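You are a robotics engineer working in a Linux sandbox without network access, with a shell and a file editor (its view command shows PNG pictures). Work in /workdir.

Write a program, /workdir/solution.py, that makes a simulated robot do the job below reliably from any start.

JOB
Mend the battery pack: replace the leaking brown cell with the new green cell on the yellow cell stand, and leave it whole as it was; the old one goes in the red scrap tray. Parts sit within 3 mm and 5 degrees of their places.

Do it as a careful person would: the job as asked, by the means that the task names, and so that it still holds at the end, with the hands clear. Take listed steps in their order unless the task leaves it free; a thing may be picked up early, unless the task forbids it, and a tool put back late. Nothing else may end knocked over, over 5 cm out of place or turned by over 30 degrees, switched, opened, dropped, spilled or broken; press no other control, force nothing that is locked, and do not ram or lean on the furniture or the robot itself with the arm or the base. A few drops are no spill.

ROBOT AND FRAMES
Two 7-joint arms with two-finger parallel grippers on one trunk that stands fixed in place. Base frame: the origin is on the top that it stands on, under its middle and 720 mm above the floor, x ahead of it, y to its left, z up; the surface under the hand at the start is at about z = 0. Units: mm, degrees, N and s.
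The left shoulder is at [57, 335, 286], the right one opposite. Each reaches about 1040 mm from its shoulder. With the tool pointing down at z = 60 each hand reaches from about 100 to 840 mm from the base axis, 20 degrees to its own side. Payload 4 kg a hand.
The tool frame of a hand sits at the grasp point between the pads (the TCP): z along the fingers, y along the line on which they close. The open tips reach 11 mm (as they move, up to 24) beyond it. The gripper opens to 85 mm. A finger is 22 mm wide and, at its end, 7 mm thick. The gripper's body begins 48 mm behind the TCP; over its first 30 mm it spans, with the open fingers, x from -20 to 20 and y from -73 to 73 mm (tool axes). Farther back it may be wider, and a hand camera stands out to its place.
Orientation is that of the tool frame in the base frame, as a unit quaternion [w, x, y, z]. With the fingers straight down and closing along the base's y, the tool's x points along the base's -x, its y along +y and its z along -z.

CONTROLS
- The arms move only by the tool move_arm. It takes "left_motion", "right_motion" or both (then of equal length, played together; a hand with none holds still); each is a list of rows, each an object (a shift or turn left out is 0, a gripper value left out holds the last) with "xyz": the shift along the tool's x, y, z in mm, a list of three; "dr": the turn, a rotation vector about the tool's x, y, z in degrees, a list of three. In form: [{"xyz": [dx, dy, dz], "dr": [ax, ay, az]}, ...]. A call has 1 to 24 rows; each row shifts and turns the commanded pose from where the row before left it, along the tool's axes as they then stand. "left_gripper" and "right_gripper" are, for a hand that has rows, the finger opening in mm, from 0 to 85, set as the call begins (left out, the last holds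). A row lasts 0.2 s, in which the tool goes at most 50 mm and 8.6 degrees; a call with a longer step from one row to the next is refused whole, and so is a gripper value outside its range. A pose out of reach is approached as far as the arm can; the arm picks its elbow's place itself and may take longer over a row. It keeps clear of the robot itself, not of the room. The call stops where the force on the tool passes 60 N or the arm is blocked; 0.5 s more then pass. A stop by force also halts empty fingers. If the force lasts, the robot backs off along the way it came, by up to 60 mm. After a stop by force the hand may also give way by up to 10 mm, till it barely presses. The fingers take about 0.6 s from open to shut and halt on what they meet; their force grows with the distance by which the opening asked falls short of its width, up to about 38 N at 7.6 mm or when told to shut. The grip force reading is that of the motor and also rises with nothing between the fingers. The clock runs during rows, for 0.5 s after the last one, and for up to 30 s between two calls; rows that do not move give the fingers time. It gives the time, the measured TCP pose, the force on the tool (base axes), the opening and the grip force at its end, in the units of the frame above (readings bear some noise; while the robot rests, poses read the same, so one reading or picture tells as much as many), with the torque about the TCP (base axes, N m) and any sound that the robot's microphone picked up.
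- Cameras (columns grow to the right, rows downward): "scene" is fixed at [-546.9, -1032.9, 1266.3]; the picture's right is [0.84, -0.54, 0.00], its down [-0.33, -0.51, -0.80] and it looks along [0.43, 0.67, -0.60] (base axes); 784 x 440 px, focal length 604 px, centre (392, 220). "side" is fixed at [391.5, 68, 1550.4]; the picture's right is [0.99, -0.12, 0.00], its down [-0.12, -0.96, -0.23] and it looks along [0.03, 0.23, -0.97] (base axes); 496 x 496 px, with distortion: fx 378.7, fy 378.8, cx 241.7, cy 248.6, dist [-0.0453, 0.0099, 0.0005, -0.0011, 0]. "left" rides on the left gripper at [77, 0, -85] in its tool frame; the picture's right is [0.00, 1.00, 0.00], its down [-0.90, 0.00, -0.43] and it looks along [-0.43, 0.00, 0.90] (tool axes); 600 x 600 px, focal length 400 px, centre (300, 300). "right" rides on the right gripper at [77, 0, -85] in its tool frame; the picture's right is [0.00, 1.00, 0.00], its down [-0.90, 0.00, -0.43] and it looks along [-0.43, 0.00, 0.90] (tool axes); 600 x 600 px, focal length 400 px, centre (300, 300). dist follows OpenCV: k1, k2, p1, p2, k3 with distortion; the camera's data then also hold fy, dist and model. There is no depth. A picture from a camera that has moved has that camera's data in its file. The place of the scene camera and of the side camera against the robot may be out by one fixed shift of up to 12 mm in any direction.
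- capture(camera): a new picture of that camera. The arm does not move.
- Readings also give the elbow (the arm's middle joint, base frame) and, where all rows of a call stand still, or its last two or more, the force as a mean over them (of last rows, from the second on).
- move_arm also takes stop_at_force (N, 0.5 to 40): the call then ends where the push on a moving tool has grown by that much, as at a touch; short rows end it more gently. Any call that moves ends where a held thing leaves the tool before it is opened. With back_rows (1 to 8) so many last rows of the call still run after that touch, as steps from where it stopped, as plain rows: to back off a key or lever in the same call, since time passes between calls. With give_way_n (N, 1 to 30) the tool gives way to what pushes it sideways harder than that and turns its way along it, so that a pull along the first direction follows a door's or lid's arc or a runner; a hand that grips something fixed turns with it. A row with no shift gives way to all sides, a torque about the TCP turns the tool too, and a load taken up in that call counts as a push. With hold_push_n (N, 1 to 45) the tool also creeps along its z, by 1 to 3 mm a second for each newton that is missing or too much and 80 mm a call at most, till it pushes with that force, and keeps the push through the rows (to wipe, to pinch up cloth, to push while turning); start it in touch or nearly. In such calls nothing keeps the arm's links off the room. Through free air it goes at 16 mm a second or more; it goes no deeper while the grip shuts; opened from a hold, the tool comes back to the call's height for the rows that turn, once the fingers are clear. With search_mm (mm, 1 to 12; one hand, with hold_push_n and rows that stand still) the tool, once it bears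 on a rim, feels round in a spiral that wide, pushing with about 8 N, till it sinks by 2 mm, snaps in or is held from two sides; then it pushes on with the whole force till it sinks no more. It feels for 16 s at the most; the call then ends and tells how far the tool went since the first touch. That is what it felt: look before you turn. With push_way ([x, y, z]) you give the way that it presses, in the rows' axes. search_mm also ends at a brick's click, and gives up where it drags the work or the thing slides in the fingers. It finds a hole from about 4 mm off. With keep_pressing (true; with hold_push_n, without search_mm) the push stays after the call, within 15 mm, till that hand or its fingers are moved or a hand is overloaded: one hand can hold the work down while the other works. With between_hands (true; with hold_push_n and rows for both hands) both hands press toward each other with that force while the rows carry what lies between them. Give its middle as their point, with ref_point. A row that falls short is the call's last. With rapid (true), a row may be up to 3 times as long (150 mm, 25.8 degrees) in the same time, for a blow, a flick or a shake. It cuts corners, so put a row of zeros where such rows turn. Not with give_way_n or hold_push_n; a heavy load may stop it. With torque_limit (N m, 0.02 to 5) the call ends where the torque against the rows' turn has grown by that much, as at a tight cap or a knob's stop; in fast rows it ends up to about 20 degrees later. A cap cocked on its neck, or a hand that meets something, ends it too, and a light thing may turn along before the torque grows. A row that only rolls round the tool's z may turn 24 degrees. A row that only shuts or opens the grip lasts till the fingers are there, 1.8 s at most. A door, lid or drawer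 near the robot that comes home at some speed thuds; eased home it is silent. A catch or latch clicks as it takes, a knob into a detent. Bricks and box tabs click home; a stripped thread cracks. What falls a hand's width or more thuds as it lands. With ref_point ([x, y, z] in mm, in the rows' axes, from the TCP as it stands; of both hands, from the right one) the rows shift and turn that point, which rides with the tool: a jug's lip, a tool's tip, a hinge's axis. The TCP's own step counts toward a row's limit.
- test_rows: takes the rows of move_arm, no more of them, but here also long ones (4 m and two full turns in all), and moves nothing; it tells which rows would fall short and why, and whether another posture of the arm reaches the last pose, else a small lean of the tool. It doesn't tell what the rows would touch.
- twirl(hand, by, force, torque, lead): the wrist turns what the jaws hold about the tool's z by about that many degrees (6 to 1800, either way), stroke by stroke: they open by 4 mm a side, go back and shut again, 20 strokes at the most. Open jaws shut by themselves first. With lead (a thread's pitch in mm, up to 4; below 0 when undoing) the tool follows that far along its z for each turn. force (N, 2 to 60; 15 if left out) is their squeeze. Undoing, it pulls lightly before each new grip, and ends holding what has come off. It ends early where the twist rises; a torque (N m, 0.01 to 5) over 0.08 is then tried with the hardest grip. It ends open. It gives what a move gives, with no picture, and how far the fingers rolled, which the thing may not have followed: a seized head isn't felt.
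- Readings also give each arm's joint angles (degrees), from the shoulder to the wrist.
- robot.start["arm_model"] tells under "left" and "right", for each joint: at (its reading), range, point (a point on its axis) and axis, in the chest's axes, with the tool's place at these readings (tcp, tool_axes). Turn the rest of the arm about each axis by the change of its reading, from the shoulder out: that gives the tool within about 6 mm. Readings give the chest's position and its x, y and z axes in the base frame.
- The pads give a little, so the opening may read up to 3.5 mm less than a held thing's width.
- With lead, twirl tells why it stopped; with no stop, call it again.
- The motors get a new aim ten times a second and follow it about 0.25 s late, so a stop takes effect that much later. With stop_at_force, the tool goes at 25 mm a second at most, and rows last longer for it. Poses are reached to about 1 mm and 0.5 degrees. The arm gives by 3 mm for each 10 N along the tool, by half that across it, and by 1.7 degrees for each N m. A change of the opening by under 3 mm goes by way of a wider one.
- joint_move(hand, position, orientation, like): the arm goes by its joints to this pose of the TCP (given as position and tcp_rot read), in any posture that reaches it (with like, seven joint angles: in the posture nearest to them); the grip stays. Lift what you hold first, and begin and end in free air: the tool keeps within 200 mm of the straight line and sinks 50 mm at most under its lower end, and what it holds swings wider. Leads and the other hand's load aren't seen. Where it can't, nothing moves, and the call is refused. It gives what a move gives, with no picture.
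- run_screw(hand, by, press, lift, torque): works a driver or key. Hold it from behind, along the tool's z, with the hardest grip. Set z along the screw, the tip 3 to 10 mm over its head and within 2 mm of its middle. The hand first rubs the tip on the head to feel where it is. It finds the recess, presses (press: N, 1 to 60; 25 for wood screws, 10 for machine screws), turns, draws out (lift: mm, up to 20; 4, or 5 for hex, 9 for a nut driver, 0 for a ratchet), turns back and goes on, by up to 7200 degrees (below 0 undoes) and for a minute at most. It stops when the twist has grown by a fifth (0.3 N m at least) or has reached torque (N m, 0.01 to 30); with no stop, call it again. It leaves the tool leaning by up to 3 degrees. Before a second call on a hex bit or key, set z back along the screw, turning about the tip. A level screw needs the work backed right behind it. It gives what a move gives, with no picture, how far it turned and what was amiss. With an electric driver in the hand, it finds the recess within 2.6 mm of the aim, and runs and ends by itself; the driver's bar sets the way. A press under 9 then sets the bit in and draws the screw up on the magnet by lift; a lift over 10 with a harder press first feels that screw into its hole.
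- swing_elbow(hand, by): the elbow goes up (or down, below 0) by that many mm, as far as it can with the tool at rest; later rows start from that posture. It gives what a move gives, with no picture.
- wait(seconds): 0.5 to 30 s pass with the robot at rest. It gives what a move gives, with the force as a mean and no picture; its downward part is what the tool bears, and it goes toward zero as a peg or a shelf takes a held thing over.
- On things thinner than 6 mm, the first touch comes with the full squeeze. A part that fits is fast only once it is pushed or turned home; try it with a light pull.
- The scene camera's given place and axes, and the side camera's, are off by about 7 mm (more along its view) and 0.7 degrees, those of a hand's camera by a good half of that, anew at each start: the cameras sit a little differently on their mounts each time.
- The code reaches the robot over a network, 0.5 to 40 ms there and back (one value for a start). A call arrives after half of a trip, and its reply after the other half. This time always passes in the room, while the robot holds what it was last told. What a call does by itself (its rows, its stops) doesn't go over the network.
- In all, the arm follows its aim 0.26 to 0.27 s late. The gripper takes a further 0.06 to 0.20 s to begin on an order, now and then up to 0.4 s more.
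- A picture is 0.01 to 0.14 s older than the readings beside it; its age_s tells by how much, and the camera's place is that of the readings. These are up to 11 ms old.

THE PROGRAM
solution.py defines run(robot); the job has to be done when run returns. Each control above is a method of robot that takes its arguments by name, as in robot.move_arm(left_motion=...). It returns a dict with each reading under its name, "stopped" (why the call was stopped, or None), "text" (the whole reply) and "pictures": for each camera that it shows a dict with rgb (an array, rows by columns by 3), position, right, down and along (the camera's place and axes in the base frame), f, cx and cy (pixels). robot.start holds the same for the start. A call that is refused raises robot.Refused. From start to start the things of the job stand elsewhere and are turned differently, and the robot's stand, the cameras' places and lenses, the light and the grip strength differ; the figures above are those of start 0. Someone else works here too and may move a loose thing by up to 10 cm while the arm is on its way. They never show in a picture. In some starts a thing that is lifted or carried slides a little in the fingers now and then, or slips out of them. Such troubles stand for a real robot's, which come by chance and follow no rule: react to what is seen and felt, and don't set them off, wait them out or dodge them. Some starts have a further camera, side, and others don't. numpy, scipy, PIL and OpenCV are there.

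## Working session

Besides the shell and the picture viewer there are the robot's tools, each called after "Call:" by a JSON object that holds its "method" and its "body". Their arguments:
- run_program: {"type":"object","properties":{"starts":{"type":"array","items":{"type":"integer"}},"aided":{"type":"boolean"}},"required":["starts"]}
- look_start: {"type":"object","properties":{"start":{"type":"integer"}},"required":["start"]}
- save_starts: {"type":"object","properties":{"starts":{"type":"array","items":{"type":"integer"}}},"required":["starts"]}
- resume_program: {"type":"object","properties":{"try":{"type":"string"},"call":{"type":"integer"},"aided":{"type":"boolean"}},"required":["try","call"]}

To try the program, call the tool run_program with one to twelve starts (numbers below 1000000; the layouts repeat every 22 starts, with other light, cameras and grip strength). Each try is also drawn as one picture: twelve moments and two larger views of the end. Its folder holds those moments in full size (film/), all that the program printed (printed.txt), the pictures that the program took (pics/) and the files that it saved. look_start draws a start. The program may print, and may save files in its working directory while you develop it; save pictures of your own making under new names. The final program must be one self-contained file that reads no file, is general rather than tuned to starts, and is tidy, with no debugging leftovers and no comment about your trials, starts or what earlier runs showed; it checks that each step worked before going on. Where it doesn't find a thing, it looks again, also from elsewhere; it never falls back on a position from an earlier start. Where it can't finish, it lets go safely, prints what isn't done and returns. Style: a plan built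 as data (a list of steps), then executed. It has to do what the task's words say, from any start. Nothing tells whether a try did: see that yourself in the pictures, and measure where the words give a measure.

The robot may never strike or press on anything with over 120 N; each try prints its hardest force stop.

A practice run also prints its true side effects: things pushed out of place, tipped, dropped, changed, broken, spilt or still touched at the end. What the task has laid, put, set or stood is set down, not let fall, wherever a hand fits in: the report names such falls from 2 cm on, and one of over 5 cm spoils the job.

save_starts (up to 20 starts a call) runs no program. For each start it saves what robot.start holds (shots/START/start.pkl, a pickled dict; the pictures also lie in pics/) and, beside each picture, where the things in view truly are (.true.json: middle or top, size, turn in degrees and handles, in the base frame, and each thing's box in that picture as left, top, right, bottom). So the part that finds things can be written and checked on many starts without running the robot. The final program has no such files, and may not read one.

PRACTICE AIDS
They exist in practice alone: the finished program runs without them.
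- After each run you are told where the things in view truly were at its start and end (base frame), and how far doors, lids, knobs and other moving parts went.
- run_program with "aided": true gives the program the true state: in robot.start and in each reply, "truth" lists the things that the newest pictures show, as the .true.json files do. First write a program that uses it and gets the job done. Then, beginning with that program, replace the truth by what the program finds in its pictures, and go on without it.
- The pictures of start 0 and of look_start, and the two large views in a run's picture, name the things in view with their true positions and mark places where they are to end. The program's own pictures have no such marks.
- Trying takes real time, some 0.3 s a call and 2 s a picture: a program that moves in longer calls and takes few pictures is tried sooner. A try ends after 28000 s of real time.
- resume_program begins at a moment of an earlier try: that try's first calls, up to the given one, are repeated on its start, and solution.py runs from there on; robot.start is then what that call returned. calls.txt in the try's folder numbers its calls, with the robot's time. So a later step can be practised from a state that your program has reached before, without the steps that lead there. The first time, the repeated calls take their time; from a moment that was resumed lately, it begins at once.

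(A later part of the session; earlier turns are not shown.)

```bash
cd /workdir && ls && ls runs | tail -5 && wc -l src/* && cat dev/build.sh && cat dev/dbg.py
```

```text
dev
pics
runs
shots
solution.py
src
start0
028_start46
028_start56
028_start60
028_start61
029_start60
   28 src/p0_head.py
  207 src/p1_geo.py
  148 src/p2_things.py
  249 src/p3_vision.py
  377 src/p4_motion.py
  731 src/p5_job.py
 1740 total
#!/bin/bash
# build.sh [extra dev files]
cd /workdir; cat src/p0_head.py src/p1_geo.py src/p2_things.py src/p3_vision.py src/p4_motion.py src/p5_job.py "$@" > solution.py


# ======== development only
import pickle, builtins
np.set_printoptions(precision=1, suppress=True, linewidth=200)
_LOG = open('log.txt', 'w')
def print(*a):
    builtins.print(*a, file=_LOG, flush=True)
    if not str(a[0]).startswith((' ', '==')): builtins.print(*a)
_N = {'pack': 'battery pack case', 'cover': 'pack cover', 'board': 'blue contact board', 'tray': 'red scrap tray',
      'stand': 'yellow cell stand', 'leaflet': 'leaflet', 'new cell': 'green cell', 'old cell': 'brown'}
_C = {'pack': (17.5, 0, 39), 'cover': (0, 0, 31), 'board': (0, 0, 7), 'tray': (0, 0, 3), 'stand': (0, 0, 10),
      'leaflet': (24, 0, 162.5), 'new cell': (0, 0, 32.5), 'old cell': (0, 0, 32.5)}
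_S = dict(n=0, truth=None, t=0, calls=0)
def _ps(T): return np.r_[T[:3, 3], turn_of(T)]
def _err(thing, pose):
    c = place(pose, [_C[thing.name]])[0]; tilt = np.degrees(np.arccos(np.clip(pose[2, 2], -1, 1)))
    ts = [t for t in _S['truth'] or [] if _N[thing.name] in t['name'] and ('centre' in t or 'top' in t)]
    if not ts: return f'{c} yaw {yaw_of(pose):.1f} tilt {tilt:.1f}'
    t = min(ts, key=lambda t: norm(np.array(t.get('centre', t.get('top'))) - c))
    return f"{c} err {c - t.get('centre', t.get('top'))} yaw {yaw_of(pose):.1f}/{t.get('yaw')} tilt {tilt:.1f}/{t.get('tilt')}"
class _Spy:
    def __init__(s, robot): s.robot = robot
    def __getattr__(s, k): return getattr(s.robot, k)
    def capture(s, camera):
        r = s.robot.capture(camera=camera); _S['truth'] = r.get('truth'); _S['n'] += 1; _S['calls'] += 1; job = _S['job']; h = getattr(job, camera)
        pickle.dump(dict(picture=r['pictures'][camera], tool=h.pose, mount=h.mount, gap=h.gap, truth=r.get('truth'), side=camera, load=h.load and h.load.name, hold=h.hold,
                         calibrated=h.calibrated, poses={k: t.pose for k, t in job.things.items()}, last={k: t.last_pose for k, t in job.things.items()},
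                         fitted={k: t.fitted for k, t in job.things.items()}, seat=job.things['old cell'].seat, time=_S['t']), open(f"look_{_S['n']:02d}.pkl", 'wb'))
        return r
_look = Hand.look
def look(self):
    h0 = self.hold; view = _look(self)
    if self.load:
        v = View(dict(self.picture, rgb=view.rgb), self.pose, self.mount, self.gap); m = fit([v], self.load.patches, self.pose @ self.hold, self.pose, IN_FINGERS)
        print(f"  #{_S['n']} held {self.load.name} {m.share:.2f} n{m.count} d", _ps(self.hold @ inv(h0)), _err(self.load, self.pose @ self.hold))
    return view
Hand.look = look
_search = Bench.search
def search(self, thing, view, least):
    m = _search(self, thing, view, least)
    print(f"  #{_S['n']} {thing.name}", f'{m.share:.2f} n{m.count} ' + _err(thing, m.pose) if m else 'NOT SEEN'); return m
Bench.search = search
_hop = Hand.hop
def hop(self, q):
    q0 = self.q; ok = _hop(self, q)
    if not ok: print('   REFUSED', q0, q, self.arm.forward(q[None])[0][0][:3, 3], np.min(self.clearance(np.linspace(q0, q, 10), self.gap, True), 1))
    return ok
Hand.hop = hop
_call = Hand.note
def call(self, reply):
    _S['calls'] += 1
    try: _call(self, reply)
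    finally:
        L = self.reply; _S['t'] = L['time']
        extra = [l[:130] for l in L['text'].split('\n') if l.startswith(('heard', 'out of', 'warn')) or 'reach' in l]
        if L['stopped'] or extra:
            print(f"   t{L['time']:.0f} c{_S['calls']} {self.side} {self.pose[:3, 3]} F{self.force} gap {self.gap}", ('touch' if 'as was asked' in L['stopped'] else L['stopped'][:200]) if L['stopped'] else '', *extra)
Hand.note = call
_grasp = Hand.grasp
def grasp(self, thing, *a):
    _grasp(self, thing, *a); print(f'   grasp {self.side} {thing.name} gap {self.gap} tcp {self.pose[:3, 3]} lean {np.degrees(np.arccos(min(1, -self.pose[2, 2]))):.0f} F{self.force}')
Hand.grasp = grasp
_lis = Job.lower_into_seat
def lis(self, thing, seat):
    print(f'   seat {(seat @ inv(self.right.hold))[:3, 3]}'); _lis(self, thing, seat)
Job.lower_into_seat = lis
_w = Hand.weight
def weight(self):
    w = _w(self); print('   weight', w); return w
Hand.weight = weight
_init = Bench.__init__
def init(self, robot): _S['job'] = self; _init(self, _Spy(robot))
Bench.__init__ = init
def _wrap(title, step):
    def f(job, *a):
        print(f"== {title} t{_S['t']:.0f} c{_S['calls']}"); ms = [h.mount for h in (job.left, job.right)]; step(job, *a)
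        for m, h in zip(ms, (job.left, job.right)):
            if h.mount is not m: print('  mount', h.side, _ps(inv(m) @ h.mount).round(2).tolist(), _err(job.pack, job.pack.pose))
    return f
PLAN = [(t, _wrap(t, s), *a) for t, s, *a in PLAN]
```

```bash
cd /workdir && cat src/p0* src/p1* src/p2*
```

```text
"""Mend the battery pack: swap the leaking brown cell for the new green one.

One hand holds the pack down by its nose while the other pulls the cover off. The right hand does the
rest, guided by its camera: board off, old cell into the tray, new cell in, board on, cover on.

Lengths are in mm, angles in degrees, forces in N. A pose is a 4 x 4 matrix in the base frame.
"""
import contextlib
import itertools
from dataclasses import dataclass

import cv2
import numpy as np
from scipy.sparse.csgraph import dijkstra
from scipy.spatial.transform import Rotation

inv = np.linalg.inv
norm = np.linalg.norm


class Trouble(Exception):
    """A step did not go as expected."""


class NoWay(Trouble):
    """An arm is hemmed in."""


# ---------------------------------------------------------------- poses

def shift(x=0.0, y=0.0, z=0.0):
    pose = np.eye(4)
    pose[:3, 3] = x, y, z
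    return pose


def turn(x=0.0, y=0.0, z=0.0):
    """The pose that turns by this rotation vector."""
    pose = np.eye(4)
    pose[:3, :3] = Rotation.from_rotvec([x, y, z], degrees=True).as_matrix()
    return pose


def flat(x, y, yaw, z=0.0):
    return shift(x, y, z) @ turn(z=yaw)


def step_of(values):
    return shift(*values[:3]) @ turn(*values[3:])


def frame_at(origin, y, up=(0, 0, 1)):
    """The pose with this origin and this y axis whose z is nearest to up."""
    axes = np.array([np.cross(y, up), y, np.cross(np.cross(y, up), y)])
    pose = shift(*origin)
    pose[:3, :3] = axes.T / norm(axes, axis=1)
    return pose


def turn_of(pose):
    return Rotation.from_matrix(pose[..., :3, :3]).as_rotvec(degrees=True)


def yaw_of(pose):
    return np.degrees(np.arctan2(pose[1, 0], pose[0, 0]))


def place(pose, points):
    """Points of a body (m x 3) at one pose or at many."""
    return np.asarray(points, float) @ np.swapaxes(pose[..., :3, :3], -1, -2) + pose[..., None, :3, 3]


def apart(a, b):
    """Distance and angle between two poses."""
    return norm(a[:3, 3] - b[:3, 3]), norm(turn_of(inv(a) @ b))


def wrap(angle):
    return (angle + 180.0) % 360.0 - 180.0


FINGERS_DOWN = turn(y=180)


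# ---------------------------------------------------------------- the arms

def tip_reach(gap):
    """How far the finger tips reach beyond the TCP at this opening."""
    return np.interp(gap, [0, 20, 42, 60, 85], [24.2, 24.0, 22.0, 19.0, 11.0])


def hand_spheres(gap):
    """Spheres (x, y, z, radius) that cover the hand and the wrist, in the tool frame."""
    tip, half = tip_reach(gap), gap / 2
    knuckles = np.linspace((half + 23, tip - 51), (np.interp(gap, [0, 42], [53, 59]), -63 - 0.28 * gap), 3)
    spheres = []
    for side, edge in itertools.product((-1, 1), (-1, 1)):
        spheres += [(6 * edge, side * (half + 4), tip - back, 5.5) for back in (5, 16, 27)]
        spheres += [(4 * edge, side * (half + 11), tip - 40, 12), (5 * edge, side * (half + 17), tip - 60, 15)]
        spheres += [(5 * edge, side * y, z, 12) for y, z in knuckles]
    for side in (-1, 1):
        spheres += [(0, side * (half / 2 + 24), -72, 21), (82, side * 9, -96, 20), (60, side * 28, -151, 24)]
        spheres += [(-40, side * 7, -back, 19) for back in (91, 111)]
    spheres += [(0, 0, -68, 21), (55, 0, -118, 20)] + [(0, 0, -back, 43) for back in range(105, 300, 35)]
    return np.array(spheres, float)


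def spin(axis, angles):
    """Rotation matrices about one axis."""
    cross = np.cross(np.eye(3), axis)
    angles = np.radians(angles)[:, None, None]
    return np.eye(3) + np.sin(angles) * cross + (1 - np.cos(angles)) * (cross @ cross)


class Arm:
    """Kinematics of one arm, from the robot's own model. Works on many postures at once."""

    def __init__(self, start, hand):
        model = start['arm_model'][hand]
        chest = shift(*start['chest position'])
        chest[:3, :3] = np.array(start['chest axes']).T
        self.limits = np.array(model['range'])
        self.points = place(chest, model['point'])
        self.axes = np.array(model['axis']) @ chest[:3, :3].T
        self.axes /= norm(self.axes, axis=1, keepdims=True)
        self.tool = shift(*model['tcp'])
        self.tool[:3, :3] = Rotation.from_matrix(np.array(model['tool_axes']).T).as_matrix()
        self.tool = chest @ self.tool
        tool, points, axes = self.forward(-np.array([model['at']]))
        self.tool, self.points, self.axes = tool[0], points[0], axes[0]
        self.signs = np.sign(self.axes.sum(1))
        self.shoulder = np.r_[self.points[0, :2], self.points[1, 2]]

    def forward(self, q):
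        """Tool poses, and a point and the axis of each joint."""
        frame = np.tile(np.eye(4), (len(q), 1, 1))
        joint = frame.copy()
        points, axes = [], []
        for point, axis, angles in zip(self.points, self.axes, np.transpose(q)):
            points.append(frame[:, :3, :3] @ point + frame[:, :3, 3])
            axes.append(frame[:, :3, :3] @ axis)
            joint[:, :3, :3] = spin(axis, angles)
            joint[:, :3, 3] = point - joint[:, :3, :3] @ point
            frame = frame @ joint
        return frame @ self.tool, np.stack(points, 1), np.stack(axes, 1)

    def follow(self, q, poses, rounds=6):
        """The postures nearest to q that reach the poses, and whether they do."""
        q = np.array(q, float)
        for _ in range(rounds):
            tool, points, axes = self.forward(q)
            miss = np.hstack([(poses - tool)[:, :3, 3] / 300, np.radians(turn_of(poses @ inv(tool)))])
            rates = np.concatenate([np.cross(axes, tool[:, None, :3, 3] - points) / 300, axes], 2)
            square = rates.transpose(0, 2, 1) @ rates + 1e-4 * np.eye(6)
            q += np.degrees(rates @ np.linalg.solve(square, miss[..., None]))[..., 0].clip(-20, 20)
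        return q, norm(miss, axis=1) < 0.005

    def postures(self, poses, swing):
        """Elbow-up postures for the poses, the elbow swung aside by so many degrees."""
        upper, fore, hand = np.diff([*self.points[1::2, 2], self.tool[2, 3]])
        reach = poses[:, :3, 3] - hand * poses[:, :3, 2] - self.shoulder
        span = norm(reach, axis=1, keepdims=True).clip(upper - fore + 1, upper + fore - 1)
        line = reach / norm(reach, axis=1, keepdims=True)
        aside = np.cross([0, 0, 1], line)
        aside /= norm(aside, axis=1, keepdims=True) + 1e-9
        swing = np.radians(np.reshape(swing, (-1, 1)))
        out = np.cos(swing) * np.cross(line, aside) + np.sin(swing) * aside
        along = (upper ** 2 - fore ** 2 + span ** 2) / (2 * span)
        elbow = along * line + np.sqrt(upper ** 2 - along ** 2) * out
        hinge = np.cross(out, line)
        upper_arm = np.stack([np.cross(hinge, elbow / upper), hinge, elbow / upper], 2)
        bend = np.degrees(np.arccos((span[:, 0] ** 2 - upper ** 2 - fore ** 2) / (2 * upper * fore)))
        forearm = upper_arm @ spin(np.array([0, 1, 0]), bend)
        wrist = forearm.transpose(0, 2, 1) @ poses[:, :3, :3] @ self.tool[:3, :3].T
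        q = np.c_[self.ball_joint(upper_arm, 2), bend, self.ball_joint(wrist, 0)] * self.signs
        q, reached = self.follow(q, poses, 4)
        return wrap(q), reached

    @staticmethod
    def ball_joint(turns, least):
        """Angles about z, y and z that make these turns, the one numbered least within 90."""
        first = np.arctan2(turns[:, 1, 2], turns[:, 0, 2])
        last = np.arctan2(turns[:, 2, 1], -turns[:, 2, 0])
        angles = np.degrees(np.c_[first, np.arccos(turns[:, 2, 2].clip(-1, 1)), last])
        other = wrap(angles * [1, -1, 1] + [180, 0, 180])
        return np.where(np.abs(angles[:, [least]]) > 90, other, angles)

    def room(self, q):
        """Degrees left to the nearest joint limit; the elbow counts threefold."""
        left = np.minimum(q - self.limits[:, 0], self.limits[:, 1] - q)
        return (left * [1, 1, 1, 3, 1, 1, 1]).min(-1)

    def spheres(self, q, gap):
        """Centres and radii of spheres over the upper arm (8), the forearm (7) and the hand."""
        tool, points, _ = self.forward(q)
        shoulder, elbow, wrist = points[:, 1:2], points[:, 3:4], points[:, 5:6]
        upper = shoulder + (elbow - shoulder) * np.linspace(0, 1, 8)[:, None]
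        fore = elbow + (wrist - elbow) * np.linspace(0, 1, 8)[1:, None]
        hand = hand_spheres(gap)
        radii = np.r_[58, [52] * 6, 58, [48] * 6, 52, hand[:, 3]]
        return np.concatenate([upper, fore, place(tool, hand[:, :3])], 1), radii


# ---------------------------------------------------------------- obstacles

def box(pose, low, high):
    """Distance function of a box."""
    low, high, back = np.array(low, float), np.array(high, float), inv(pose)

    def distance(points):
        over = np.abs(points @ back[:3, :3].T + back[:3, 3] - (low + high) / 2) - (high - low) / 2
        return norm(over.clip(0), axis=-1) + over.max(-1).clip(None, 0)
    return distance


def rod(a, b, radius):
    """Distance function of a rod with round ends."""
    a, line = np.array(a, float), np.subtract(b, a)

    def distance(points):
        share = ((points - a) @ line / (line @ line)).clip(0, 1)
        return norm(points - a - share[..., None] * line, axis=-1) - radius
    return distance


def balls(centres, radii):
    """Distance function of a set of spheres."""
    def distance(points):
        square = (points ** 2).sum(-1)[..., None] - 2 * points @ centres.T + (centres ** 2).sum(-1)
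        return (np.sqrt(square.clip(0)) - radii).min(-1)
    return distance


TRUNK = [rod((0, 0, 0), (0, 0, 55), 54), box(np.eye(4), (-112, -33, 90), (58, 33, 113)),
         rod((-25, 0, 110), (-150, 0, 700), 25), rod((-150, 0, 720), (-130, 0, 800), 65)]


# ---------------------------------------------------------------- the things

def lattice(low, high, spacing=1e3):
    """Points that fill a box; by default just its corners."""
    lines = [np.linspace(a, b, int(np.ceil((b - a) / spacing)) + 1) for a, b in zip(low, high)]
    return np.array(list(itertools.product(*lines)))


def rounded(low, high, radius):
    """Points on the corners of a box with round edges."""
    ways = lattice((-2, -2, -2), (2, 2, 2), 1)
    ways = ways[np.abs(ways).max(1) == 2]
    middle, half = np.add(low, high) / 2, np.subtract(high, low) / 2
    return middle + np.sign(ways + 1e-6) * (half - radius) + radius * ways / norm(ways, axis=1, keepdims=True)


def drum(radius, *heights, x=0.0):
    """Points on the rims of an upright cylinder."""
    angles = np.radians(np.arange(0, 360, 12))
    return np.array([(x + radius * np.cos(a), radius * np.sin(a), z) for z in heights for a in angles])


def turned(pose, step, span=360):
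    return [turn(z=yaw) @ pose for yaw in np.arange(0, span, step)]


@dataclass(eq=False)
class Thing:
    """A thing on the bench. Its frame lies in the middle of its underside, x along it (of a cell, z)."""
    name: str
    colours: tuple              # it is found by the first; the others may be taken for other things
    patches: list               # convex pieces as (colour, points), later ones over earlier ones
    blocks: list                # boxes (low, high) to keep clear of
    rests: list                 # the ways in which it can lie on the table, one for each outline
    width: float = 0.0          # of a part that is handled: between the fingers
    mark: np.ndarray = None     # points of its top that have another colour than its underside
    grips: list = ()            # to take it once fallen: (cost, point, line of closing, width, depth of the tips)
    seat: np.ndarray = None     # its pose in the pack
    fitted: bool = False        # whether it is there
    pose: np.ndarray = None     # None while it is fitted, held or lost
    last_pose: np.ndarray = None
    view: object = None         # the picture in which it was last found

    @property
    def is_cell(self):
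        return 'cell' in self.name

    @property
    def flip(self):
        """Turns it upside down where it is."""
        return shift(z=self.points()[:, 2].max()) @ turn(y=180)

    def points(self, spacing=1e3):
        return np.vstack([lattice(low, high, spacing) for low, high in self.blocks])

    def bottom(self, pose):
        return place(pose, self.points())[:, 2].min()

    def offset(self, pose, other):
        """How far the ends of the thing are apart between the two poses."""
        ends = [(0, 0, 0), (0, 0, CELL_LENGTH)] if self.is_cell else [(-60, 0, 0), (60, 0, 0)]
        return norm(place(pose, ends) - place(other, ends), axis=1).max()

    def likeness(self, pose):
        """How well the pose agrees with the last one in which way is up and, less so, in heading."""
        if self.last_pose is None:
            return pose[2, 2]
        return (self.last_pose[:3, :3] * pose[:3, :3]).sum(0) @ (0 if self.is_cell else 0.5, 0, 1)

    def likeliest(self, pose):
        """Of the poses that give a part the same outline, the one most like the last."""
        if not self.width:
            return pose
        twins = [UPRIGHT] + [self.flip] * (self.name != 'board')
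        return max((pose @ twin @ turn(z=yaw) for twin in twins for yaw in (0, 180)), key=self.likeness)


UPRIGHT = np.eye(4)
CELL_LENGTH = 65.0
LYING = shift(z=9) @ turn(y=90) @ shift(z=-CELL_LENGTH / 2)
WELLS = [shift(23.0 * number, 0, 4) for number in range(-2, 3)]
NOSE_TOP = shift(96, 0, 25)
TRAY_FLOOR = 3.0
LEAFLET_LEAN = 28.8

CASE_PATCHES = [('dark', rounded((-73, -29, 0), (73, 29, 6), 2)), ('dark', lattice((-73, -20.7, 0), (73, 20.7, 30))),
                ('dark', rounded((66, -18, 0), (108, 18, 25), 4)),
                *[('red', lattice((x - 1.15, -13, 25.5), (x + 1.15, 13, 25.5))) for x in (84, 90, 96)],
                (None, lattice((-66, -9, 30), (66, 9, 70)))]
CASE_BLOCKS = [((-73, -29, 0), (73, 29, 6)), ((-73, -21, 0), (73, 21, 36)), ((73, -18, 0), (108, 18, 26)),
               ((-66, -9, 0), (66, 9, 78))]


def make_cover():
    shell = np.maximum(rounded((-73.1, -20.8, -9), (73.1, 20.8, 60), 1), (-99, -99, 0))
    rails = [rounded((-45, y - 2.1, 59.5), (45, y + 2.1, 64), 0.5) for y in (-12, 12)]
    rests = [UPRIGHT, shift(z=20.8) @ turn(x=90), shift(z=73.1) @ turn(y=90)]
    grips = [(0, (x, 0, 15), (0, 1, 0), 42, 14) for x in (-52, 52)] + [(0, (x, 0, 30), (0, 0, 1), 60, 2) for x in (-63, 63)]
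    return Thing('cover', ('purple',), [('purple', shell), *[('not purple', rail) for rail in rails]],
                 [((-73, -21, 0), (73, 21, 64))], [pose for rest in rests for pose in turned(rest, 10, 180)],
                 42, lattice((-40, -12, 63), (40, 12, 63), 24), grips, shift(z=30), True)


def make_board():
    patches = [('blue', lattice((-56.7, -12, 0), (56.7, 12, 1.5))), ('blue', drum(6.3, 0, 1.8, x=-63)),
               ('blue', drum(6.3, 0, 1.8, x=63)), (None, lattice((-13, -8, 2), (13, 8, 14)))]
    rests = turned(UPRIGHT, 10, 180) + turned(shift(z=14) @ turn(x=180), 10, 180) + turned(shift(z=12) @ turn(x=108), 10)
    grips = [grip for x in (-44, 44) for grip in ((0, (x, 0, 1), (0, 1, 0), 24, 10), (5, (x, 0, 1), (0, 0, 1), 2, 3))]
    return Thing('board', ('blue',), patches, [((-69, -12, 0), (69, 12, 2)), ((-13, -8, 0), (13, 8, 14))], rests,
                 16, lattice((-10, -5, 14), (10, 5, 14), 3), grips, shift(z=69), True)


def make_cell(name, colour, fitted):
    patches = [(colour, np.vstack([drum(9, 0.8, 64.4), drum(8.2, 0, 65)])), ('white', drum(7.5, 65.4))]
    grips = [(0, (0, 0, 42), spun[:3, 1], 18, 7) for spun in turned(UPRIGHT, 30, 180)]
    grips.append((40, (0, 0, CELL_LENGTH / 2), (0, 0, 1), CELL_LENGTH, 7))
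    return Thing(name, (colour,), patches, [((-9, -9, 0), (9, 9, CELL_LENGTH))], [UPRIGHT] + turned(LYING, 15, 180),
                 18, drum(4, CELL_LENGTH), grips, fitted=fitted)


def make_things():
    tray = np.vstack([drum(5.5, 0, 24) + corner for corner in lattice((-49.5, -34.5, 0), (49.5, 34.5, 0))])
    tray_walls = [((-55, y - 2.5, 0), (55, y + 2.5, 24)) for y in (-37.5, 37.5)]
    tray_walls += [((x - 2.5, -40, 0), (x + 2.5, 40, 24)) for x in (-52.5, 52.5)]
    sheet = lattice((0, -211, 0), (0, 211, 303))
    foot = place(turn(y=-LEAFLET_LEAN), lattice((0, -211, 0), (191, 211, 0)))
    things = [
        Thing('leaflet', ('paper', 'purple', 'green', 'blue', 'red', 'dark'), [('paper', foot), ('paper', sheet)],
              [((-8, -218, 0), (175, 218, 310))], turned(turn(z=-40) @ turn(y=LEAFLET_LEAN), 10, 81)),
        Thing('pack', (), [], [], turned(UPRIGHT, 10)),
        Thing('tray', ('red',), [('red', tray)],
              tray_walls + [((-55, -40, 0), (55, 40, TRAY_FLOOR))], turned(UPRIGHT, 10, 180)),
        Thing('stand', ('yellow',), [('yellow', rounded((-28, -28, 0), (28, 28, 4), 2))],
              [((-28, -28, 0), (28, 28, 5)), ((-13, -13, 0), (13, 13, 20))], turned(UPRIGHT, 10, 90)),
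        make_cover(), make_board(), make_cell('old cell', 'brown', True), make_cell('new cell', 'green', False)]
    return {thing.name: thing for thing in things}


def dress(pack, cover, board):
    """Gives the pack the look and the bulk that it has with the parts now fitted."""
    pack.colours = ('purple', 'red') if cover.fitted else ('dark', 'green', 'brown', 'red')
    pack.patches, pack.blocks = list(CASE_PATCHES), list(CASE_BLOCKS)
    top = cover if cover.fitted else board
    if top.fitted:
        pack.patches += [(colour, place(top.seat, points)) for colour, points in top.patches]
        pack.blocks += [place(top.seat, block) for block in top.blocks]
```

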